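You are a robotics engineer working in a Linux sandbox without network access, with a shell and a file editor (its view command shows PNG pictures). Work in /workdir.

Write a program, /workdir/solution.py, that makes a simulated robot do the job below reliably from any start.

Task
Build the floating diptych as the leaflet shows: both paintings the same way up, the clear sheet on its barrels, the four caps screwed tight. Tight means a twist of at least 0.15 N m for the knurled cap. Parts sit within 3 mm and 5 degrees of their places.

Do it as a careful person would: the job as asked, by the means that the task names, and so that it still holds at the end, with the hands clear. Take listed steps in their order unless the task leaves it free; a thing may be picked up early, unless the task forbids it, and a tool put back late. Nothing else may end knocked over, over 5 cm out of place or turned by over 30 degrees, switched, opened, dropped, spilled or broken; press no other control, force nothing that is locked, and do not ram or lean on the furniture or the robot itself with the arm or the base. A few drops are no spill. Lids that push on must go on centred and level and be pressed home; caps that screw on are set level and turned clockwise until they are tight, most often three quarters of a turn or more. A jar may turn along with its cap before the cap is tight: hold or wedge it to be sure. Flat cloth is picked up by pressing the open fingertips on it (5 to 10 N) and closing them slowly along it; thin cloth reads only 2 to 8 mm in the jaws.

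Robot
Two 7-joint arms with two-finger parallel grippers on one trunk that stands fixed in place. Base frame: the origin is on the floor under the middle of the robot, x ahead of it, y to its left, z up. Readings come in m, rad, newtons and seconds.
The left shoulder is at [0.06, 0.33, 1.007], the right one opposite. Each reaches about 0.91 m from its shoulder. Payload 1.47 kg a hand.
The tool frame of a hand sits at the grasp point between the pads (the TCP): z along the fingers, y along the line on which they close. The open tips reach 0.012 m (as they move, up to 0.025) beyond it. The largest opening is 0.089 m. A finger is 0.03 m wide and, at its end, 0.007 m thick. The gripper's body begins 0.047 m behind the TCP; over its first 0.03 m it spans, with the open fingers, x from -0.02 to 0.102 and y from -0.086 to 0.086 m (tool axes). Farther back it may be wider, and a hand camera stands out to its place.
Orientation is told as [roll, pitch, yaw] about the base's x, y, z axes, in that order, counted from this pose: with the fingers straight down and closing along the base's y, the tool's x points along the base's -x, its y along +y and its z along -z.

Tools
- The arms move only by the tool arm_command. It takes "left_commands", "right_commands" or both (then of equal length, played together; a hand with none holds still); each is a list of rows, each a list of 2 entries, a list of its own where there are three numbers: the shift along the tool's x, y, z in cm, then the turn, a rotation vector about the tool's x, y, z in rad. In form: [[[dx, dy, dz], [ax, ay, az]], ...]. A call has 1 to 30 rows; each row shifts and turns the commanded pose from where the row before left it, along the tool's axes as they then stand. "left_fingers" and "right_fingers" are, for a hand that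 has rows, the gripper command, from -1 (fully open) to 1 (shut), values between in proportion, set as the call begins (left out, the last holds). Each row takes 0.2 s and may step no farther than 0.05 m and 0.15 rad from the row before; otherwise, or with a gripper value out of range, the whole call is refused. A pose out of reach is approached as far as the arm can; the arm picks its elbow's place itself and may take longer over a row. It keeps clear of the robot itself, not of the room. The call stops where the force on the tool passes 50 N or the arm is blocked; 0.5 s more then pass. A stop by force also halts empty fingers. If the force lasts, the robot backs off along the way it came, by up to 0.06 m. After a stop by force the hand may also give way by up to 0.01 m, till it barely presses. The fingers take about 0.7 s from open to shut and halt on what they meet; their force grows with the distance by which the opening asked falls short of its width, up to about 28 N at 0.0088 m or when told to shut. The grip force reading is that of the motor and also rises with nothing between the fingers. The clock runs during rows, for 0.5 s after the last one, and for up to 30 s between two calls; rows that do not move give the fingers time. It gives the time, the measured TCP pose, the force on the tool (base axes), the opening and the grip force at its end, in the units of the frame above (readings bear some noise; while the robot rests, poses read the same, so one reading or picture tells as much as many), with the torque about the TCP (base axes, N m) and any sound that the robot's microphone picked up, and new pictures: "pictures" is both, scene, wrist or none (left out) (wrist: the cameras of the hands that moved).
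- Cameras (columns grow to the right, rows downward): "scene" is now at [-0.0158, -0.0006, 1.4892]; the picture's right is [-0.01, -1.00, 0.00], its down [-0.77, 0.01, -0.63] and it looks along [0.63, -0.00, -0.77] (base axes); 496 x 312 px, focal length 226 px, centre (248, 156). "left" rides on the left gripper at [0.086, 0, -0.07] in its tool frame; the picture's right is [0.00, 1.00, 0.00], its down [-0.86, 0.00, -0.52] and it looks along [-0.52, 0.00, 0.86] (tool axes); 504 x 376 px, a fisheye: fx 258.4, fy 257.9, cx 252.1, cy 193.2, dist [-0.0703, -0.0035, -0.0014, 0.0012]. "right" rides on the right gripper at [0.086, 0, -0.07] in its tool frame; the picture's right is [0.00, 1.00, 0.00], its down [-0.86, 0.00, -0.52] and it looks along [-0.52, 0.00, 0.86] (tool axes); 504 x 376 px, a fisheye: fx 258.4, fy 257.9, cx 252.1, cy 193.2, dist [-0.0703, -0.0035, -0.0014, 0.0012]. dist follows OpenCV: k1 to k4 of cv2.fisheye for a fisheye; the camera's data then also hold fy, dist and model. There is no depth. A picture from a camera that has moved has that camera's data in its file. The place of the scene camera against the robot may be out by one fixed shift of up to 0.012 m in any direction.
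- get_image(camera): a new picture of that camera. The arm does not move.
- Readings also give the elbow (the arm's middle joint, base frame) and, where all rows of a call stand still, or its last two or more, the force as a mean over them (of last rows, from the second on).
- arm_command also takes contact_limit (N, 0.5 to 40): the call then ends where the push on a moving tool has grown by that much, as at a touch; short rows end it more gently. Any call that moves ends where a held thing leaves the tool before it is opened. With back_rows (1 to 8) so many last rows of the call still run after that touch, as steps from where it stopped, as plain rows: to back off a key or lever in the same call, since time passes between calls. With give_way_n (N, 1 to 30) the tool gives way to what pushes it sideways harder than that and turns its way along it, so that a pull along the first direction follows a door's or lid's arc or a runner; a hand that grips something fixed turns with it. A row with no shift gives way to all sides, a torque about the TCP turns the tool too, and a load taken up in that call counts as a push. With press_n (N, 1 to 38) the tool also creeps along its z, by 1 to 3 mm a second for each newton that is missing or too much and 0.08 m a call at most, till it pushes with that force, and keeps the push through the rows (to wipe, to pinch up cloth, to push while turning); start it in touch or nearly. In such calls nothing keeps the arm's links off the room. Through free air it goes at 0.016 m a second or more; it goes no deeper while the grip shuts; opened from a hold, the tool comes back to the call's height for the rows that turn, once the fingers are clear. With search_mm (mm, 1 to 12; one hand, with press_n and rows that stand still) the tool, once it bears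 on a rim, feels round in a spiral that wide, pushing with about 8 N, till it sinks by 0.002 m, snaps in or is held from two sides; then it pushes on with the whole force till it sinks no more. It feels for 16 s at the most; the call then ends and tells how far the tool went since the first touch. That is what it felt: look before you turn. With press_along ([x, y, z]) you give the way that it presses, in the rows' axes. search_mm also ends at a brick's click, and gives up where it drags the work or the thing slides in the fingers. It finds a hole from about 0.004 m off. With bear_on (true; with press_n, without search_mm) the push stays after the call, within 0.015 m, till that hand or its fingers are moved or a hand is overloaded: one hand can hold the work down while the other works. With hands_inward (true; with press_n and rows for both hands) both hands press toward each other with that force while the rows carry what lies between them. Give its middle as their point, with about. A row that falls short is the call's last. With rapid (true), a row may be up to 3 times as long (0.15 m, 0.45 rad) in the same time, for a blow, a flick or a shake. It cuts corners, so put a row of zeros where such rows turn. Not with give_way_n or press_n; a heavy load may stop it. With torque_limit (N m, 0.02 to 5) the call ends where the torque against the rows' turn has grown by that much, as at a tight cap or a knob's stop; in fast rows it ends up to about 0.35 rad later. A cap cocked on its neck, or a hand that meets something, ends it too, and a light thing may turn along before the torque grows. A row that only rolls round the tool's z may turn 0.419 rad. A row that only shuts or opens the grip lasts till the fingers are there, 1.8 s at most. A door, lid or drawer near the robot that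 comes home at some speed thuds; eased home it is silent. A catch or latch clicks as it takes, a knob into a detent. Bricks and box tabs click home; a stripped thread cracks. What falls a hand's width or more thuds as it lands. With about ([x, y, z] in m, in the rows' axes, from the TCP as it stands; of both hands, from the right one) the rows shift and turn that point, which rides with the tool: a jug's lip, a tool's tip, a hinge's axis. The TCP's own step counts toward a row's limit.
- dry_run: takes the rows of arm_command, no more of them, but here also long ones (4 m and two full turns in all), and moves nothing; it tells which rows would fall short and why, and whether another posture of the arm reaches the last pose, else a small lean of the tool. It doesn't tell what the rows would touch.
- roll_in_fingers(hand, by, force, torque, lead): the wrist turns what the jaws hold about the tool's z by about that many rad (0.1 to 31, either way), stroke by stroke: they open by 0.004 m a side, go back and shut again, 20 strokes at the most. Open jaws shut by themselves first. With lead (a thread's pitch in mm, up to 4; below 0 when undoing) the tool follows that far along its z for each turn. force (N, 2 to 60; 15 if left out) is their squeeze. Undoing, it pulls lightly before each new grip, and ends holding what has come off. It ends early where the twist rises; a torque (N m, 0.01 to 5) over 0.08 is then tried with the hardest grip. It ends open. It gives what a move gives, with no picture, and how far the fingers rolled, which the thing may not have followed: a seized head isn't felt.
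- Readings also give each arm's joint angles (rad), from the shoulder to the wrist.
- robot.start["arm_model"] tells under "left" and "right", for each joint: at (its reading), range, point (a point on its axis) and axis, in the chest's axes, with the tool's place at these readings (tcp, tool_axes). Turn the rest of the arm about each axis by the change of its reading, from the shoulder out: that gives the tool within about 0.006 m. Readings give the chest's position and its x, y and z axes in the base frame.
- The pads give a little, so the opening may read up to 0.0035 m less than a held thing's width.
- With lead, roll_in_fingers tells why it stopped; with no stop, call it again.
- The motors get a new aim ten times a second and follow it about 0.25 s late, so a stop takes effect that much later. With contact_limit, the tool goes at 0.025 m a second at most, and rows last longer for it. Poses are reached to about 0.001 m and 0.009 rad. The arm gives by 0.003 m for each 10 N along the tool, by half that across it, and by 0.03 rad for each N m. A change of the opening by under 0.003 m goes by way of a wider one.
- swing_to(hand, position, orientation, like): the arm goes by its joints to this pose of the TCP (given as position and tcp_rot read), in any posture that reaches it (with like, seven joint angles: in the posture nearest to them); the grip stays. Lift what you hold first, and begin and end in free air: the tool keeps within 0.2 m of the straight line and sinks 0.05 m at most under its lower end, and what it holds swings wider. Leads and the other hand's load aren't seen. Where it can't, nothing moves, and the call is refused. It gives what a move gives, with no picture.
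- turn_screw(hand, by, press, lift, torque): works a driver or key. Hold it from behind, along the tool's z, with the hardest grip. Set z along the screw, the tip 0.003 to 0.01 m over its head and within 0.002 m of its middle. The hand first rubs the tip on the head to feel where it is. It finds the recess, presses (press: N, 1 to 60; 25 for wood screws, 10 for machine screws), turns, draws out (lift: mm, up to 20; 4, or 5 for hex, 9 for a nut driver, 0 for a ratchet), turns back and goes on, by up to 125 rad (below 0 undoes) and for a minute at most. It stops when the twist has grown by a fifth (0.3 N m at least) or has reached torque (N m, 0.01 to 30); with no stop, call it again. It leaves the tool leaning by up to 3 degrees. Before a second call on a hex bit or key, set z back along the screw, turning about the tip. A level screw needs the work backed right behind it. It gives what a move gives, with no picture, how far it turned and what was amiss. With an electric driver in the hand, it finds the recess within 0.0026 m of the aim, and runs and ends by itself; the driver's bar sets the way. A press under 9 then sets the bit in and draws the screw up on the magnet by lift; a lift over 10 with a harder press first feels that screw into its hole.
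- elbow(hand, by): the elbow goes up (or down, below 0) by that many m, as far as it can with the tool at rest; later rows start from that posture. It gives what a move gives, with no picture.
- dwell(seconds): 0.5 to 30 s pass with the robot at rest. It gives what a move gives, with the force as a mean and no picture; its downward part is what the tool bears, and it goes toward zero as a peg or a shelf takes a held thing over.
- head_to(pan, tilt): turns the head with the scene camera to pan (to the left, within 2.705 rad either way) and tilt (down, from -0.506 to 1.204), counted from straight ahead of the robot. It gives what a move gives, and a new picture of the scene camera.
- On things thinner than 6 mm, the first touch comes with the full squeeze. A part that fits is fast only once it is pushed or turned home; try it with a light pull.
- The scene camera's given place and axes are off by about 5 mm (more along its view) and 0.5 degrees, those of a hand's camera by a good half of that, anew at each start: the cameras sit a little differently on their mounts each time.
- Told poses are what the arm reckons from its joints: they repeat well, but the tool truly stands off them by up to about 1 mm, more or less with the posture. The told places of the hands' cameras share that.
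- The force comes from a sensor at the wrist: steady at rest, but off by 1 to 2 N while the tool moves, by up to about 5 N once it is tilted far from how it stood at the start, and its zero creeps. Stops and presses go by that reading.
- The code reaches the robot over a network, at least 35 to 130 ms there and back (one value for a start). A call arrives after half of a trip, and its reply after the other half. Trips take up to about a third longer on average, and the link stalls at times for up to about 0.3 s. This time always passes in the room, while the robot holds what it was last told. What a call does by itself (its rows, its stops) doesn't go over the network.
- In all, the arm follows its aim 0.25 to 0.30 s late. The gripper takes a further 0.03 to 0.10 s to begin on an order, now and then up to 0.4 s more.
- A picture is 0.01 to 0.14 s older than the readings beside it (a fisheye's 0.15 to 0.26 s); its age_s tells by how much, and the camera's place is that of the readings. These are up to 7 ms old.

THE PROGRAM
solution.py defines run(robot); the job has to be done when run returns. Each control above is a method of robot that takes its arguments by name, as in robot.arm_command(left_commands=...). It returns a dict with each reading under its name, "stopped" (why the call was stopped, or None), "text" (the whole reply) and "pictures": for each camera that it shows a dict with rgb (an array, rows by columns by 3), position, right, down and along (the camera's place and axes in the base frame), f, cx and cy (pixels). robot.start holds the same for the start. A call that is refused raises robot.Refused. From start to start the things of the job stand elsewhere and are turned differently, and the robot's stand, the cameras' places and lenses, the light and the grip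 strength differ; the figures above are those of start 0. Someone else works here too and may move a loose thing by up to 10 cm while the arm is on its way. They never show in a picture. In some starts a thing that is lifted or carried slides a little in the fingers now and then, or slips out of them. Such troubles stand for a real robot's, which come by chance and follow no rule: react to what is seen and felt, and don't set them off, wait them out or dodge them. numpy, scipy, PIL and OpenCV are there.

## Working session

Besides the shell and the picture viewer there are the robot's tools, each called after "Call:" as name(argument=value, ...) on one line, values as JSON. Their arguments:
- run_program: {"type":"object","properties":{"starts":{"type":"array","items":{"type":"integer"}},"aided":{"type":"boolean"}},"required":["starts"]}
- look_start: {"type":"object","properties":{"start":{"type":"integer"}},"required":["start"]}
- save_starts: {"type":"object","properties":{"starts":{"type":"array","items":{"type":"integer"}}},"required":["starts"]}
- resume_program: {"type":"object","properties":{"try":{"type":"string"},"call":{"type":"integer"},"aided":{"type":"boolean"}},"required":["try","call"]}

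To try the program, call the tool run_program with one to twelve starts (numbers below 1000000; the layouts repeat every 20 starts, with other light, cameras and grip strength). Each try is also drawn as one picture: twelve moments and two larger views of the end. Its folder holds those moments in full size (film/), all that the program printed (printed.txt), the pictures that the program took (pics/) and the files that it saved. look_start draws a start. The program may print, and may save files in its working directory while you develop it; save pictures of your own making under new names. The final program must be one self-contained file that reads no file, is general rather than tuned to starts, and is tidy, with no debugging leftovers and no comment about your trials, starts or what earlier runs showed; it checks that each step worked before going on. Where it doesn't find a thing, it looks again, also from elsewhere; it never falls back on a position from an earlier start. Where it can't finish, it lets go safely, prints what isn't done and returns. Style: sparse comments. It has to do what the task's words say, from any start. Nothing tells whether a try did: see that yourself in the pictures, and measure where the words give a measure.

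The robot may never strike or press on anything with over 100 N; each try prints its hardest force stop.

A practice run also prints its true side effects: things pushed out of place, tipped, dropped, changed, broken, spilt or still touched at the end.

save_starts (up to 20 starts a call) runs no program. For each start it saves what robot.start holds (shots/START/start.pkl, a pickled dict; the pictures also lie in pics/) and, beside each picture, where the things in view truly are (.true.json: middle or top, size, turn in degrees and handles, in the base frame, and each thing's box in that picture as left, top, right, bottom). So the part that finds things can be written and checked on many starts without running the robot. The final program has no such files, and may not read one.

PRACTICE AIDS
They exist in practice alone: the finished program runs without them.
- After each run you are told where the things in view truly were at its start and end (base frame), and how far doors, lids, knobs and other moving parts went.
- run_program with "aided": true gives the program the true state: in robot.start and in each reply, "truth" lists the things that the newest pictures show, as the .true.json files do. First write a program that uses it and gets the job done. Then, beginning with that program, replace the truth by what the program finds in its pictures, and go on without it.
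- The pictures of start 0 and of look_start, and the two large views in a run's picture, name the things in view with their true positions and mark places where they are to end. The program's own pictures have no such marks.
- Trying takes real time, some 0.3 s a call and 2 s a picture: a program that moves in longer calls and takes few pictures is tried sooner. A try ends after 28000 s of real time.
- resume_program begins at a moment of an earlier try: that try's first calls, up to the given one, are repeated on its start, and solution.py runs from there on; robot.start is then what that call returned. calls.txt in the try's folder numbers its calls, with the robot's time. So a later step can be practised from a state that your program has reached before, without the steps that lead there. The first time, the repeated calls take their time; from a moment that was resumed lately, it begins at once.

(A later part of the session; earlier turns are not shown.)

```bash
cd /workdir && cat src/30_shapes.py src/40_scene.py
```

```text
# ---------------------------------------------------------------- the things' outlines

def plaque_outline(eye):
    """The plaque's origin is the middle of its top face."""
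    return box_outline(eye, PLAQUE, WARM, 0.005, top=0.0)


def empty_plaque_outline(eye):
    return plaque_outline(eye) + [line(EY * y + n * d, t, length - 0.004, n, LIGHT, 0.008)
                                  for y in POCKET_Y.values() for n, d, t, length in sides(POCKET)]


def board_outline(eye):
    return [line(n * d, t, length - 0.01, n, -WARM, 0.012) for n, d, t, length in sides(BOARD)]


def leaflet_outline(eye, share=1.0):
    """The leaflet's origin is the middle of its foot; it leans back along x."""
    up = np.array([math.sin(LEAFLET_LEAN), 0, math.cos(LEAFLET_LEAN)])
    half = share * LEAFLET_HEIGHT / up[2] / 2
    return [line(0.001 * EZ, EY, LEAFLET_HALF_WIDTH, -up, LIGHT, 0.012),
            *(line(s * LEAFLET_HALF_WIDTH * EY + half * up, up, half, s * EY, LIGHT, 0.008) for s in (-1, 1))]


def sheet_outline(eye):
    return box_outline(eye, SHEET, GREEN, 0.005)


def painting_outline(eye):
    """Both edges of the white border, but not the outer one above a side that faces the camera."""
    return [line(EZ * CANVAS[2] + n * (d - inset), t, length - 0.004, way * n, LIGHT, 0.004)
            for n, d, t, length in sides(CANVAS) for inset, way in ((0, 1), (BORDER, -1))
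            if inset or eye @ n < d + 0.03 * eye[2]]


def barrel_outline(eye):
    top = EZ * BARREL_H / 2
    return [ring(top, BARREL_R, LIGHT, 24), ring(top, BARREL_BORE, LIGHT, 16, dark_inside=True)]


def lying_barrel_outline(eye):
    """A barrel on its side, with its axis along x."""
    turn = rot(EY * PI / 2 * (1 if eye[0] > 0 else -1))
    parts = turned_outline(eye @ turn, [(BARREL_R, -BARREL_H / 2), (BARREL_R, BARREL_H / 2)], LIGHT, 24)
    return [np.concatenate([part[:, :3] @ turn.T, part[:, 3:]], 1) for part in parts]


def cap_outline(eye):
    half = CAP_H / 2
    profile = [(CAP_R - 0.001, -half), (CAP_R, 0.001 - half), (CAP_R, half - 0.001), (CAP_R - 0.001, half)]
    return turned_outline(eye, profile, GOLD, 40)


@dataclass(frozen=True, eq=False)
class Kind:
    """A kind of loose part: its shape, how it is searched for and how it is gripped."""
    name: str
    outline: Callable
    half: np.ndarray
    round: bool
    face: float
    turns: list
    step: float
    least_score: float
    tilts: tuple
    opening: float
    tip_height: float

    @property
    def width(self):
        return 2 * self.half[1]

    def extent(self, axes, direction):
        """How far the part reaches from its centre in this direction."""
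        d = np.abs(direction @ axes)
        return float(np.hypot(*d[:2]) * self.half[0] + d[2] * self.half[2] if self.round else d @ self.half)


PAINTING = Kind("painting", painting_outline, CANVAS, False, face=CANVAS[2], turns=yaws(0, 22, PI / 45),
                step=0.0015, least_score=0.19, tilts=(0.1, 0.19, 0.28), opening=0.074, tip_height=0.006)
BARREL = Kind("barrel", barrel_outline, np.array([BARREL_R, BARREL_R, BARREL_H / 2]), True, face=BARREL_H / 2,
              turns=[np.eye(3)], step=0.0012, least_score=0.45, tilts=(), opening=0.034, tip_height=0.007)
CAP = Kind("cap", cap_outline, np.array([CAP_R, CAP_R, CAP_H / 2]), True, face=0.0,
           turns=[np.eye(3)], step=0.0015, least_score=0.6, tilts=(0.58,), opening=0.042, tip_height=0.003)
LYING = Kind("barrel", lying_barrel_outline, np.array([BARREL_H / 2, BARREL_R, BARREL_R]), False, face=0.0,
             turns=yaws(0, 6, PI / 13), step=0.0015, least_score=0.42, tilts=(), opening=0.036, tip_height=0.003)


@dataclass(eq=False)
class Part:
    kind: Kind
    pose: Pose
    name: str
    score: float = 1.0

    def rank(self):
        return self.score + {PAINTING: 0.35, LYING: -0.2}.get(self.kind, 0.0)

    def solid(self):
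        return solid(self.pose, self.kind.half, self.kind.round)

    def hull(self, margin=0.0):
        return self.pose.at(corners(self.kind.half + margin))


def read_painting(view, part):
    """Names a painting by the hues of its ends and turns its x to the sky; false if they are alike."""
    patch = np.array([[x, y, CANVAS[2]] for x in (0.028, 0.033, 0.038) for y in np.linspace(-0.02, 0.02, 7)])
    hues = []
    for end in (1, -1):
        colours, _ = view.sample(view.project(part.pose.at(patch * [end, 1, 1]))[None])
        red, green, blue = np.log(np.median(colours[0], 0) + 3)
        hues.append(np.array([red - green, blue - green]))
    match = {"summer": (hues[0] - hues[1]) @ [0.0, 1.0], "evening": (hues[0] - hues[1]) @ [0.95, -0.3]}
    part.name = max(match, key=lambda name: abs(match[name]))
    if match[part.name] < 0:
        part.pose = part.pose @ Pose.flat([0, 0, 0], PI)
    log("read", part.name, {k: round(float(v), 2) for k, v in match.items()})
    return abs(match[part.name]) > 0.25


# ---------------------------------------------------------------- what lies where

class Scene:
    """The board, plaque, leaflet and sheet, the loose parts and the parts built in so far."""

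    def __init__(self):
        self.board = self.plaque = self.leaflet = self.sheet = None
        self.sheet_on = False
        self.sightings = []
        self.seats = []

    @property
    def loose(self):
        """The likeliest sightings, as many of each name as are still to be built in."""
        ranked = sorted(self.sightings, key=Part.rank, reverse=True)
        return [part for name, count in KIT.items() for part in
                [p for p in ranked if p.name == name][:count - sum(seat.name == name for seat in self.seats)]]

    @property
    def table(self):
        return self.board.p[2] - 2 * BOARD[2]

    @property
    def cruise(self):
        return self.board.p[2] + CRUISE

    def built(self):
        return [Part(part.kind, self.plaque @ part.pose, part.name) for part in self.seats]

    def ledges(self):
        """The raised surfaces, from low to high, as (top face, half size, height of the step)."""
        top = self.plaque.moved(EZ * (BARREL_H + 2 * SHEET[2]) * self.sheet_on)
        return [(self.board, BOARD, 2 * BOARD[2]), (top, PLAQUE, top.p[2] - self.board.p[2])]

    def height(self, point):
        tops = [top.p[2] for top, half, _ in self.ledges() if (np.abs(top.local(point)) < half)[:2].all()]
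        return max(tops, default=self.table)

    def on_table(self, point):
        x, y, _ = self.board.local(point)
        return -BOARD[0] - 0.06 < x < BOARD[0] + 0.28 and abs(y) < BOARD[1] + 0.25

    def leaflet_hull(self):
        back = LEAFLET_HEIGHT * math.tan(LEAFLET_LEAN)
        return self.leaflet.at([[x, s * (LEAFLET_HALF_WIDTH + 0.003), z] for s in (-1, 1)
                                for x, z in ((-0.003, 0), (back, LEAFLET_HEIGHT), (LEAFLET_DEPTH, 0))])

    def from_leaflet(self, points):
        half = np.array([LEAFLET_DEPTH / 2, LEAFLET_HALF_WIDTH, LEAFLET_HEIGHT / 2])
        block = solid(self.leaflet @ Pose.flat(half * [1, 0, 1]), half)(points)
        face = self.leaflet.local(points) @ [-math.cos(LEAFLET_LEAN), 0, math.sin(LEAFLET_LEAN)]
        return np.maximum(block, face) - 0.005

    def room(self, points, but=None):
        """The least distance from these points to anything that stands on the table."""
        points = points.reshape(-1, 3)
        least = self.from_leaflet(points).min()
        low = points[points[:, 2] < self.cruise + 0.02]
        if len(low):
            solids = [part.solid() for part in self.loose + self.built() if part is not but]
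            solids += [solid(self.plaque.moved(-EZ * 0.013), PLAQUE)]
            solids += [solid(self.plaque @ Pose.flat(stud), np.array([0.003, 0.003, STUD_HEIGHT]), True) for stud in STUDS]
            if self.sheet is not None and not self.sheet_on:
                solids += [solid(self.sheet.moved(-EZ * 0.023), SHEET + EZ * 0.023)]
            least = min(least, *(distance(low).min() for distance in solids))
        return least

    def headroom(self, points):
        """The least height of these points over the surface below them."""
        floor = np.full(len(points), self.table)
        for top, half, _ in self.ledges():
            floor[(np.abs(top.local(points)) < half + 0.002)[:, :2].all(1)] = top.p[2]
        return (points[:, 2] - floor).min()

    def level_rests(self, view, kind, seen):
        """Where a part on this line of sight would stand on each surface that can bear it."""
        rests = []
        for level in (self.table, *(top.p[2] for top, _, _ in self.ledges())):
            p = view.slide(seen.at(EZ * kind.face), level + kind.half[2] + kind.face) - EZ * kind.face
            rest = Pose(p, seen.levelled().R)
            footprint = rest.at(corners(kind.half - 0.004))
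            if any(abs(self.height(p + nudge) - level) < 1e-4 for nudge in corners(0.004)) \
                    and max(map(self.height, footprint)) < level + 1e-4:
                rests.append(rest)
        return rests

    def tipped_rests(self, view, kind, seen):
        """How a part on this line of sight would lie if it leant on the edge of the board or plaque."""
        rests = []
        for top, half, drop in self.ledges():
            local = top.local(seen.p)[:2]
            beyond = np.abs(local) - half[:2]
            way = np.maximum(beyond, 0) if beyond.min() > 0 else beyond == beyond.max()
            outward = top.R[:, :2] @ unit(way * np.sign(local))
            extent = kind.extent(seen.R, outward)
            if -0.006 < beyond.max() < extent + 0.004:
                for tilt in kind.tilts:
                    axes = rot(np.cross(EZ, outward) * tilt) @ seen.R
                    z = top.p[2] - drop + kind.extent(axes, EZ)
                    rests.append(Pose(view.slide(seen.at(EZ * kind.face), z + kind.face) - axes[:, 2] * kind.face, axes))
        return rests

    def spot(self, view, kinds, middle, half, on_plaque=False):
        """Notes the loose parts that the picture shows about middle."""
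        hulls = [self.leaflet_hull(), *(part.hull(0.002) for part in self.built())]
        if not on_plaque:
            hulls.append(self.plaque.at(corners(PLAQUE + 0.002) - EZ * PLAQUE[2]))
        view = view.without(hulls)
        for kind in kinds:
            centre = np.r_[middle[:2], self.table + BOARD[2] + kind.half[2]]
            for score, pose in search(view, kind.outline, centre, half, kind.step, kind.turns, 8, kind.least_score, kind.face):
                found = fit([view], kind.outline, pose, level_spread(0.004, 0.004, 0.1), (3, 2))
                if not (self.on_table(pose.p) and found.good(0.35, 25 if kind is PAINTING else 9)):
                    continue
                pose = (self.level_rests(view, kind, found.pose) or [found.pose])[0]
                part = Part(kind, pose, kind.name, (score - kind.least_score) * found.share)
                if kind is not PAINTING or read_painting(view, part):
                    self.note(part)

    def note(self, new):
        """Of two sightings in one place, keeps the likelier."""
        def covers(a, b):
            doubtful = a.kind is PAINTING and b.kind is not PAINTING and a.score < 0.1
            return not doubtful and a.solid()(np.r_[b.pose.p[:2], a.pose.p[2]]) < 0.008

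        rivals = [old for old in self.sightings if covers(old, new) or covers(new, old)]
        if all(new.rank() > old.rank() for old in rivals):
            self.sightings = [old for old in self.sightings if old not in rivals] + [new]

    def forget(self, part):
        self.sightings = [other for other in self.sightings if other is not part]

    def examine(self, view, part):
        """Measures a part from close by; tells whether it is still there."""
        kind = part.kind
        view = view.without([self.leaflet_hull(), *(built.hull() for built in self.built())])
        turns = kind.turns if kind.round else yaws(part.pose.yaw, 3, 0.05 if kind is PAINTING else 0.15)
        found = search(view, kind.outline, part.pose.p, 0.012, 0.001, turns, top=kind.face)
        if not found:
            return False
        seen, tries = found[0][1], []
        for rest in self.level_rests(view, kind, seen):
            level = fit([view], kind.outline, rest, level_spread(0.003, 0.001, 0.1), (3, 2, 2))
            pose = Pose(view.slide(level.pose.at(EZ * kind.face), rest.p[2] + kind.face) - EZ * kind.face, level.pose.R)
            tries.append((level.share + 0.06 - 50 * abs(level.pose.p[2] - rest.p[2]), pose, level))
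        rests = self.tipped_rests(view, kind, seen)
        for rest in rests + [seen] * (kind is PAINTING or not (rests or tries)):
            for _, pose in search(view, kind.outline, rest.p, 0.008, 0.001, [rest.R], top=kind.face):
                tipped = fit([view], kind.outline, pose, [0.004, 0.004, 0.002, 0.1, 0.1, 0.05], (5, 4, 3, 2, 2))
                tries.append((tipped.share, tipped.pose, tipped))
        if not tries:
            return False
        _, pose, best = max(tries, key=lambda entry: entry[0])
        log("examine", part.name, [(round(float(m), 2), round(p.tilt, 2), round(f.share, 2), f.count) for m, p, f in tries], round(found[0][0], 2), pose.p, round(pose.yaw, 2))
        if not best.good({PAINTING: 0.75, BARREL: 0.75, CAP: 0.6, LYING: 0.45}[kind]):
            return False
        part.pose, part.score = pose, 1.0
        return read_painting(view, part) if kind is PAINTING else found[0][0] > kind.least_score - 0.1

    def track_plaque(self, view, hidden=()):
        """Measures the plaque anew; gives how far it is from where it was, or None if it isn't seen."""
        view = view.without([*hidden, *(part.hull() for part in self.loose + self.built() if part.kind is not PAINTING)])
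        before = self.plaque
        found = fit([view], plaque_outline, before, level_spread(0.0015, 1e-5, 0.015), (5, 3, 2), blur=1e-3)
        if not found.good(0.65, 20):
            for _, pose in search(view, plaque_outline, before.p, 0.13, 0.002, yaws(before.yaw, 16, 0.035), least=0.35):
                found = fit([view], plaque_outline, pose, level_spread(0.004, 1e-5, 0.04), (6, 3, 2), blur=1e-3)
        log("plaque", (found.pose.p - before.p) * 1000, round(found.pose.yaw, 4), round(found.share, 2), found.count, found.error[:2] * 1000)
        if not found.good(0.65, 20):
            return None
        self.plaque = found.pose
        return max(apart(self.plaque.at(stud), before.at(stud)) for stud in STUDS)
```

```bash
cd /workdir && cat src/50_arm.py src/70_sheet.py src/debug.py
```

```text
# ---------------------------------------------------------------- the arms

WRIST_LENGTH, WRIST_OFFSET, ARM_SPAN = 0.247, 0.076, 0.636
TWIST_LIMIT = 2.7
ROW_SHIFT, ROW_TURN, ROWS = 0.045, 0.14, 30


def divide(between, start, goal, shift=ROW_SHIFT):
    """Poses from between(share) that lie no more than a row apart."""
    count = max(1, math.ceil(max(norm(goal.p - start.p) / shift, start.angle_to(goal) / ROW_TURN)))
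    while True:
        poses = [between(k / count) for k in range(1, count)] + [goal]
        if all(a.angle_to(b) < ROW_TURN * 1.05 for a, b in zip([start] + poses, poses)):
            return poses
        count += 1 + count // 8


def play(paths, opening=None, rest=0, **options):
    """Moves the arms along their paths together; gives why they stopped short, if they did."""
    arms = list(paths)
    length = max(map(len, paths.values())) + rest
    for first in range(0, length, ROWS):
        orders, starts = {}, {arm: arm.aim for arm in arms}
        for arm, path in paths.items():
            poses = (path + path[-1:] * length)[first:min(first + ROWS, length)]
            orders[arm.side + "_commands"] = arm.rows(poses)
            arm.aim = poses[-1]
            if opening is not None:
                orders[arm.side + "_fingers"] = 1 - 2 * opening / FULL_OPENING
        reply = arms[0].robot.arm_command(**orders, **options)
        for arm in arms:
            arm.read(reply)
        log("   move", [(arm.side[0], arm.pose.p, (arm.pose.p - arm.aim.p) * 1000, round(arm.pose.angle_to(arm.aim) * 1000), arm.force, arm.width) for arm in arms], options or "", reply["clock"], (reply["stopped"] or "")[:90])
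        for arm in arms:
            if reply["stopped"] and "as much as was asked" in reply["stopped"]:
                way = unit(arm.aim.p - starts[arm].p)
                arm.aim = arm.aim.moved(way * ((arm.pose.p - arm.aim.p) @ way))
            elif reply["stopped"] or norm(arm.pose.p - arm.aim.p) > 0.003 or arm.pose.angle_to(arm.aim) > 0.025:
                arm.aim = arm.pose
        if reply["stopped"]:
            return reply["stopped"]
    return None


def move(goals, shift=ROW_SHIFT, **options):
    """Straight moves of one hand or of both in step."""
    count = max(len(divide(functools.partial(arm.aim.toward, goal), arm.aim, goal, shift)) for arm, goal in goals.items())
    return play({arm: [arm.aim.toward(goal, (k + 1) / count) for k in range(count)] for arm, goal in goals.items()}, **options)


class Arm:
    def __init__(self, robot, side, scene):
        self.robot, self.side, self.scene = robot, side, scene
        self.sign = 1 if side == "left" else -1
        self.shoulder = np.add(robot.start["chest position"], robot.start["arm_model"][side]["point"][1])
        self.home = Pose(self.shoulder + [0.24, self.sign * 0.2, 0.02], tool_axes(0.0))
        self.mount = np.zeros(6)
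        self.load = np.zeros((0, 3))
        self.read(robot.start)
        self.aim = self.pose

    def read(self, reply):
        axes = Rotation.from_euler("xyz", reply[self.side + "_tcp_rot"]).as_matrix() @ tool_axes(PI)
        self.pose = Pose(np.array(reply[self.side + "_position"], float), axes)
        self.width = reply[self.side + "_width"]
        self.force = np.array(reply[self.side + "_force"], float)

    def rows(self, poses):
        steps = [a.inverse() @ b for a, b in zip([self.aim] + poses, poses)]
        return [[(step.p * 100).tolist(), rotvec(step.R).tolist()] for step in steps]

    def look(self):
        reply = self.robot.get_image(camera=self.side)
        log.picture(self, reply)
        return View(reply["pictures"][self.side], self.mount, self.pose, self.width)

    def move(self, goal, **options):
        return move({self: goal}, **options)

    def set_fingers(self, opening):
        return play({self: [self.aim]}, opening, rest=3)

    def swing_home(self):
        """Brings the arm into the posture that all later moves keep: elbow up, camera outward."""
        like = [-self.sign * self.azimuth(self.home), -0.3, 0, 2.1, 0, 1.3, 0]
        orientation = Rotation.from_matrix(self.home.R @ tool_axes(PI).T).as_euler("xyz")
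        self.read(self.robot.swing_to(hand=self.side, position=self.home.p.tolist(), orientation=orientation.tolist(), like=like))
        self.aim = self.home if norm(self.pose.p - self.home.p) < 0.003 else self.pose

    def azimuth(self, pose):
        return heading(pose.p - WRIST_LENGTH * pose.R[:, 2] - self.shoulder)

    def posture(self, pose):
        """The tool's lean from straight down, and its twist from facing away from the shoulder."""
        lean = turn_between(-EZ, pose.R[:, 2])
        return lean, wrap(heading(rot(-lean) @ pose.R[:, 0]) - self.azimuth(pose))

    def posed(self, p, lean, twist):
        azimuth = self.azimuth(Pose(p, rot(lean) @ tool_axes(0.0)))
        return Pose(p, rot(lean) @ tool_axes(azimuth + twist))

    def wrist_joint(self, pose):
        outward = self.posed(pose.p, self.posture(pose)[0], 0.0).R[:, 0]
        return pose.p - WRIST_LENGTH * pose.R[:, 2] - WRIST_OFFSET * outward

    def reaches(self, pose, slack=0.0):
        wrist = pose.p - WRIST_LENGTH * pose.R[:, 2]
        return (norm(self.wrist_joint(pose) - self.shoulder) < ARM_SPAN + slack
                and apart(wrist, self.shoulder) > 0.16 - 2 * slack
                and abs(self.posture(pose)[1]) < TWIST_LIMIT + 20 * slack)

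    def leaning(self, pose, about):
        """The pose, turned about a point by the least lean that brings it within reach."""
        axis = np.cross(unit((pose.p - self.shoulder) * [1, 1, 0]), EZ)
        for angle in sorted(np.arange(-0.4, 0.9, 0.08), key=abs):
            leant = Pose(about + rot(axis * angle) @ (pose.p - about), rot(axis * angle) @ pose.R)
            if self.reaches(leant):
                return leant
        raise Mishap("a viewpoint is out of reach")

    def points(self, pose, *widths):
        joint = self.wrist_joint(pose) + 0.055 * np.r_[np.eye(3), -np.eye(3), unit(corners(1))]
        return np.r_[pose.at(np.r_[hand_points(*(round(w, 3) for w in widths or [self.width])), self.load]), joint]

    def raised(self, pose, *widths):
        """The pose straight above at which hand and load pass over everything but the leaflet."""
        return pose.moved(EZ * max(0.0, self.scene.cruise - self.points(pose, *widths)[:, 2].min()))

    def arc(self, start, goal):
        (lean_a, twist_a), (lean_b, twist_b) = self.posture(start), self.posture(goal)
        return divide(lambda s: self.posed(start.p + s * (goal.p - start.p), lean_a + s * (lean_b - lean_a),
                                           twist_a + s * (twist_b - twist_a)), start, goal)

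    def route(self, goal, widths):
        """A way at cruising height to the goal, with detours if the leaflet or the shoulder is in between."""
        start = self.raised(self.aim, *widths)

        def gap(pose):
            return self.scene.from_leaflet(self.points(pose, *widths)).min()

        needed = min(0.02, gap(start) - 0.002, gap(goal) - 0.002)
        aside = [np.zeros(3)] + [self.scene.leaflet.R @ way * length for length in (0.07, 0.15) for way in
                                 (-EX, self.sign * EY, unit(self.sign * EY - EX), EX)]
        for first, last in sorted(itertools.product(aside, aside), key=lambda pair: norm(np.array(pair)).sum()):
            stops = [self.aim, start, start.moved(first), goal.moved(last), goal]
            path = [self.raised(pose, *widths) if leg else pose for leg, (a, b) in enumerate(zip(stops, stops[1:]))
                    if norm(a.p - b.p) + a.angle_to(b) > 1e-6 for pose in self.arc(a, b)]
            if all(self.reaches(pose, 0.01) and gap(pose) >= min(needed, gap(self.aim)) for pose in path):
                return path or [goal]
        raise Mishap("there is no clear way for the hand")

    def travel(self, goal, opening=None):
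        """Goes over the table to the goal, or to cruising height above it, and comes to rest."""
        widths = (self.width, opening or self.width)
        goal = self.raised(goal, *widths)
        path = self.route(goal, widths)
        path = [pose for a, b in zip([self.aim] + path, path) for pose in divide(functools.partial(a.toward, b), a, b, 0.049)]
        stopped = play({self: path}, opening, rest=2)
        if stopped or norm(self.pose.p - goal.p) > 0.008 or self.pose.angle_to(goal) > 0.06:
            raise Mishap(stopped or "the hand fell short")

    def settle(self, goal, **options):
        """Moves to the goal and takes out what the arm falls short by."""
        stopped = self.move(goal, shift=0.015, **options)
        if not stopped and apart(self.pose.p, goal.p) > 0.0004:
            stopped = self.move(self.aim.moved((goal.p - self.pose.p) * [1, 1, 0]))
        return stopped

    def lower(self, depth, force=4.0, **options):
        """Goes straight down by depth at most; tells whether it touched."""
        stopped = self.move(self.aim.moved(-EZ * depth), shift=0.005, contact_limit=force, **options)
        if stopped and "as much as was asked" not in stopped:
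            raise Mishap(stopped)
        return bool(stopped)

    def feel_for_hole(self, width_mm, force):
        down = (-EZ @ self.aim.R).tolist()
        reply = self.robot.arm_command(**{self.side + "_commands": self.rows([self.aim] * 2)},
                                       press_n=force, search_mm=width_mm, press_along=down)
        self.read(reply)
        log("   search", (self.pose.p - self.aim.p) * 1000, self.force, reply["clock"], log.extra(reply))
        self.aim = Pose(self.pose.p, self.aim.R)

    def let_go(self, opening):
        self.set_fingers(min(opening, FULL_OPENING))
        self.load = np.zeros((0, 3))
        self.move(self.raised(self.aim), rest=2)

    # -------- the sheet

    def notch(self, arm, sheet, back=0.0):
        """The tool pose whose slanted fingers cradle the sheet's short edge on that arm's side."""
        z, upper = unit(np.array([0, -arm.sign, -1.0])), unit(np.array([0, -arm.sign, 1.0]))
        p = EY * arm.sign * (SHEET[1] - BITE) + EZ * SHEET[2] - z * (fingertip(NOTCH) + back) - upper * NOTCH / 2
        return sheet @ Pose(p, np.stack([EX, np.cross(z, EX), z], 1))

    def carry_sheet(self, way, turn=0.0, **options):
        """Shifts both hands, and turns them about the point between them."""
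        middle, turn = (self.left.aim.p + self.right.aim.p) / 2, rot(EZ * turn)
        goals = {arm: Pose(middle + way + turn @ (arm.aim.p - middle), turn @ arm.aim.R) for arm in (self.left, self.right)}
        stopped = move(goals, **options)
        if stopped and "as much as was asked" not in stopped:
            if min(self.left.width, self.right.width) < NOTCH - SQUEEZE + 0.001:
                raise Mishap("the sheet slipped out")
            move(goals, **options)

    def between_hands(self):
        left, right = self.left.pose.p, self.right.pose.p
        return Pose.flat((left + right) / 2, heading(left - right) - PI / 2)

    def see_sheet(self, guess):
        views = [arm.look() for arm in (self.left, self.right)]
        found = fit(views, sheet_outline, guess, [0.004, 0.004, 0.002, 0.01, 0.02, 0.03], (10, 6, 3, 2))
        log("see_sheet", (found.pose.p - guess.p) * 1000, rotvec(found.pose.R @ guess.R.T) * 1000, round(found.share, 2), found.count, [((f.pose.p - found.pose.p) * 1000, round(f.share, 2)) for f in (fit([v], sheet_outline, found.pose, level_spread(0.003, 1e-5, 0.005), (3, 2)) for v in views)])
        if not found.good(0.5, 40):
            raise Mishap("the sheet is not where it was expected")
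        return views, found.pose

    def take_sheet(self):
        scene, arms = self.scene, (self.left, self.right)
        self.find_sheet([scene.sheet])
        for arm in arms:
            arm.travel(self.notch(arm, scene.sheet, 0.05), NOTCH + 0.018)
        move({arm: self.notch(arm, scene.sheet, 0.045) for arm in arms}, rest=2)
        scene.sheet = self.see_sheet(scene.sheet)[1].levelled()
        move({arm: self.notch(arm, scene.sheet, 0.03) for arm in arms})
        if move({arm: self.notch(arm, scene.sheet) for arm in arms}, shift=0.005, contact_limit=5):
            move({arm: self.notch(arm, scene.sheet, 0.045) for arm in arms})
            raise Mishap("the fingers met something at the sheet")
        self.sheet_held = True
        play({arm: [arm.aim] for arm in arms}, NOTCH - SQUEEZE, rest=3)
        if min(arm.width for arm in arms) < NOTCH - SQUEEZE + 0.001:
            raise Mishap("the fingers missed the sheet")
        return self.between_hands().inverse() @ scene.sheet

    def release_sheet(self):
        arms = (self.left, self.right)
        play({arm: [arm.aim] for arm in arms}, NOTCH + 0.008, rest=3)
        move({arm: arm.aim @ Pose.flat([0, 0, -0.045]) for arm in arms}, shift=0.015)
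        self.sheet_held = False

    def return_sheet(self):
        """Lays a sheet that won't go on back on its block."""
        home, here = self.scene.sheet, self.between_hands()
        try:
            self.carry_sheet(EZ * max(0.0, home.p[2] + 0.045 - here.p[2]))
            self.carry_sheet((home.p - here.p) * [1, 1, 0], wrap(home.yaw - here.yaw), shift=0.025)
            self.carry_sheet(-EZ * 0.05, shift=0.005, contact_limit=3)
        except Mishap:
            pass
        self.release_sheet()

    def lay_sheet(self):
        scene = self.scene
        grip = self.take_sheet()
        over_studs = STUD_HEIGHT + SHEET[2] + 0.008
        self.carry_sheet(EZ * 0.03, shift=0.015)
        for attempt in range(4):
            sheet = self.between_hands() @ grip
            self.carry_sheet((scene.plaque.p - sheet.p) * [1, 1, 0], wrap(scene.plaque.yaw - sheet.yaw), shift=0.025)
            self.carry_sheet(EZ * (scene.plaque.p[2] + over_studs - sheet.p[2]), shift=0.015, rest=2, contact_limit=4)
            views, sheet = self.see_sheet(self.between_hands() @ grip)
            grip = self.between_hands().inverse() @ sheet
            plaque = fit(views, plaque_outline, scene.plaque, level_spread(0.002, 0.001, 0.015), (5, 3, 2), blur=1e-3)
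            log("sheet over plaque", (plaque.pose.p - scene.plaque.p) * 1000, round(plaque.pose.yaw, 4), round(plaque.share, 2), plaque.count, "off", (sheet.p - plaque.pose.p) * 1000, round(sheet.yaw - plaque.pose.yaw, 4))
            if not plaque.good(0.4, 30):
                raise Mishap("the plaque is not under the sheet")
            scene.plaque = Pose(np.r_[plaque.pose.p[:2], scene.plaque.p[2]], plaque.pose.R)
            if max(apart(sheet.at(stud), scene.plaque.at(stud)) for stud in STUDS) < 0.0008 + 0.0003 * attempt:
                break
        seat_height = scene.plaque.p[2] + BARREL_H + SHEET[2]
        centre = self.between_hands().p
        for x, y in SHEET_PROBES:
            self.carry_sheet((centre - self.between_hands().p + [x, y, 0]) * [1, 1, 0])
            self.carry_sheet(EZ * (seat_height - 0.003 - (self.between_hands() @ grip).p[2]), shift=0.004, contact_limit=3)
            short = (self.between_hands() @ grip).p[2] - seat_height
            log("sheet down", x, y, round(short * 1000, 1))
            if short < 0.005:
                break
            self.carry_sheet(EZ * 0.004)
        else:
            raise Mishap("the sheet won't go over the studs")
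        self.release_sheet()
        scene.sheet_on = True

    def check_sheet(self):
        scene = self.scene
        view = self.view_of(self.use(self.right), scene.plaque.p, scene.plaque.yaw, 0.13)
        scene.track_plaque(view, self.load_hulls(self.right))
        place = scene.plaque.moved(EZ * (BARREL_H + SHEET[2]))
        found = fit([view], sheet_outline, place, [0.004, 0.004, 0.005, 0.05, 0.05, 0.03], (8, 5, 3, 2))
        log("sheet seated?", (found.pose.p - place.p) * 1000, rotvec(found.pose.R @ place.R.T) * 57.3, round(found.share, 2), found.count)
        return found.good(0.5, 40) and apart(found.pose.p, place.p) < 0.003 and found.pose.p[2] < place.p[2] + 0.004, found.pose

    def install_sheet(self):
        self.lay_sheet()
        seated, pose = self.check_sheet()
        if not seated:
            self.scene.sheet, self.scene.sheet_on = pose, False
            raise Mishap("the sheet doesn't lie on the barrels")

    # -------- the caps

    def tighten(self, seat):
        scene, options = self.scene, []
        for arm, twist in itertools.product((self.right, self.left), (0.0, -0.6, 0.6)):
            cap = scene.plaque @ seat
            tool = arm.posed(cap.p + EZ * (fingertip(CAP.width) + CAP.tip_height + 0.001 - CAP.half[2]), np.zeros(3), twist)
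            if arm.reaches(tool) and arm.reaches(tool.moved(EZ * 0.04)):
                options.append((abs(twist) + 2 * (arm is self.left), arm, tool))
        if not options:
            raise Stuck("a cap is out of reach")
        _, arm, tool = min(options, key=lambda option: option[0])
        self.use(arm).travel(tool.moved(EZ * 0.055), CAP.opening)
        view = arm.look()
        moved = scene.track_plaque(view, self.load_hulls(arm))
        if moved is None:
            self.refind_plaque(arm)
        if moved is None or moved > 0.01:
            raise Mishap("the plaque has moved")
        arm.settle(Pose(np.r_[(scene.plaque @ seat).p[:2], tool.p[2] + 0.015], tool.R))
        if arm.lower(arm.pose.p[2] - tool.p[2], force=5) and arm.pose.p[2] > tool.p[2] + 0.003:
            raise Mishap("the fingers met something at the cap")
        for _ in range(4):
            reply = self.robot.roll_in_fingers(hand=arm.side, by=15, force=20, torque=TIGHT, lead=THREAD_LEAD_MM)
            arm.read(reply)
            arm.aim = arm.pose
            log("roll", arm.side, arm.pose.p, reply["clock"], log.extra(reply))
            if "torque asked" in reply["text"]:
                break
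        else:
            raise Mishap("the cap turns without getting tight")
        arm.let_go(CAP.opening)
        seat.p[2] -= THREAD_LENGTH
        self.is_seated(arm, Part(CAP, seat, "cap"), seat)
        self.tight += 1

    def build(self):
        self.get_bearings()
        for name, y in POCKET_Y.items():
            seat = Pose.flat([0, y, CANVAS[2] - 2 * POCKET[2]])
            self.attempt(f"setting the {name} painting", self.install, name, seat, tries=8)
        for stud in STUDS:
            self.attempt("setting a barrel", self.install, "barrel", Pose.flat(stud + EZ * BARREL_H / 2), tries=8)
        self.attempt("laying the sheet", self.install_sheet)
        for stud in STUDS:
            seat = Pose.flat(stud + EZ * (BARREL_H + 2 * SHEET[2] + THREAD_LENGTH + CAP_H / 2))
            self.attempt("setting a cap", self.install, "cap", seat, tries=8)
            self.attempt("tightening a cap", self.tighten, seat)

    def stand_clear(self):
        self.free_hands()
        for arm in (self.left, self.right):
            if self.scene.leaflet is not None:
                arm.travel(arm.home, FULL_OPENING)


def run(robot):
    job = Job(robot)
    try:
        job.build()
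        print("The diptych is built.")
    except (Stuck, robot.Refused) as trouble:
        print(f"Not finished, stopped at {trouble}.")
    try:
        job.stand_clear()
    except (Mishap, robot.Refused) as trouble:
        print(f"The hands could not be taken all the way back: {trouble}.")
    log.truth("end")


import pickle, re, time, traceback
np.set_printoptions(precision=4, suppress=True, linewidth=250)


class _Log:
    def __init__(self):
        self.file, self.count, self.state, self.calls = None, 0, {}, 0

    def fmt(self, a):
        if isinstance(a, np.ndarray):
            return "[" + " ".join(("%.1f" if np.abs(a).max() > 1.3 else "%.4f") % x for x in a.ravel()) + "]"
        if isinstance(a, (list, tuple)):
            return "(" + " ".join(map(self.fmt, a)) + ")"
        return "%.4g" % a if isinstance(a, float) else str(a)

    def __call__(self, *a):
        self.file = self.file or open("log.txt", "w")
        print("%d" % self.calls, *map(self.fmt, a), file=self.file, flush=True)

    def picture(self, arm, reply):
        self.count += 1
        s = arm.scene
        state = {k: (getattr(s, k).p, getattr(s, k).R) for k in ("plaque", "board", "leaflet", "sheet") if getattr(s, k) is not None}
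        pickle.dump((reply["pictures"][arm.side], {k: v for k, v in reply.items() if k != "pictures"}, arm.side, arm.mount, state, (arm.pose.p, arm.pose.R, arm.width)), open("p_%d.pkl" % self.count, "wb"))
        self("   pic", self.count, arm.side)

    def extra(self, reply):
        return [l[:260] for l in reply["text"].split("\n") if not re.match(r"(left_|right_|chest|head|clock|right joints allow|left joints allow)", l)]

    def truth(self, tag):
        self(tag, "cpu %.0f" % time.process_time())


log = _Log()
_run = run


class _Counted:
    def __init__(self, robot):
        self._robot = robot

    def __getattr__(self, name):
        thing = getattr(self._robot, name)
        if name in ("start", "Refused"):
            return thing

        def call(**k):
            reply = thing(**k)
            log.calls += 1
            for line in reply["text"].split("\n"):
                if re.search("sound|heard|thud|click|crack", line):
                    log("SOUND", line[:200])
            return reply
        return call


def run(robot):
    try:
        _run(_Counted(robot))
    except Exception:
        log("CRASH", traceback.format_exc())
        print("CRASH", traceback.format_exc()[-300:])
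```

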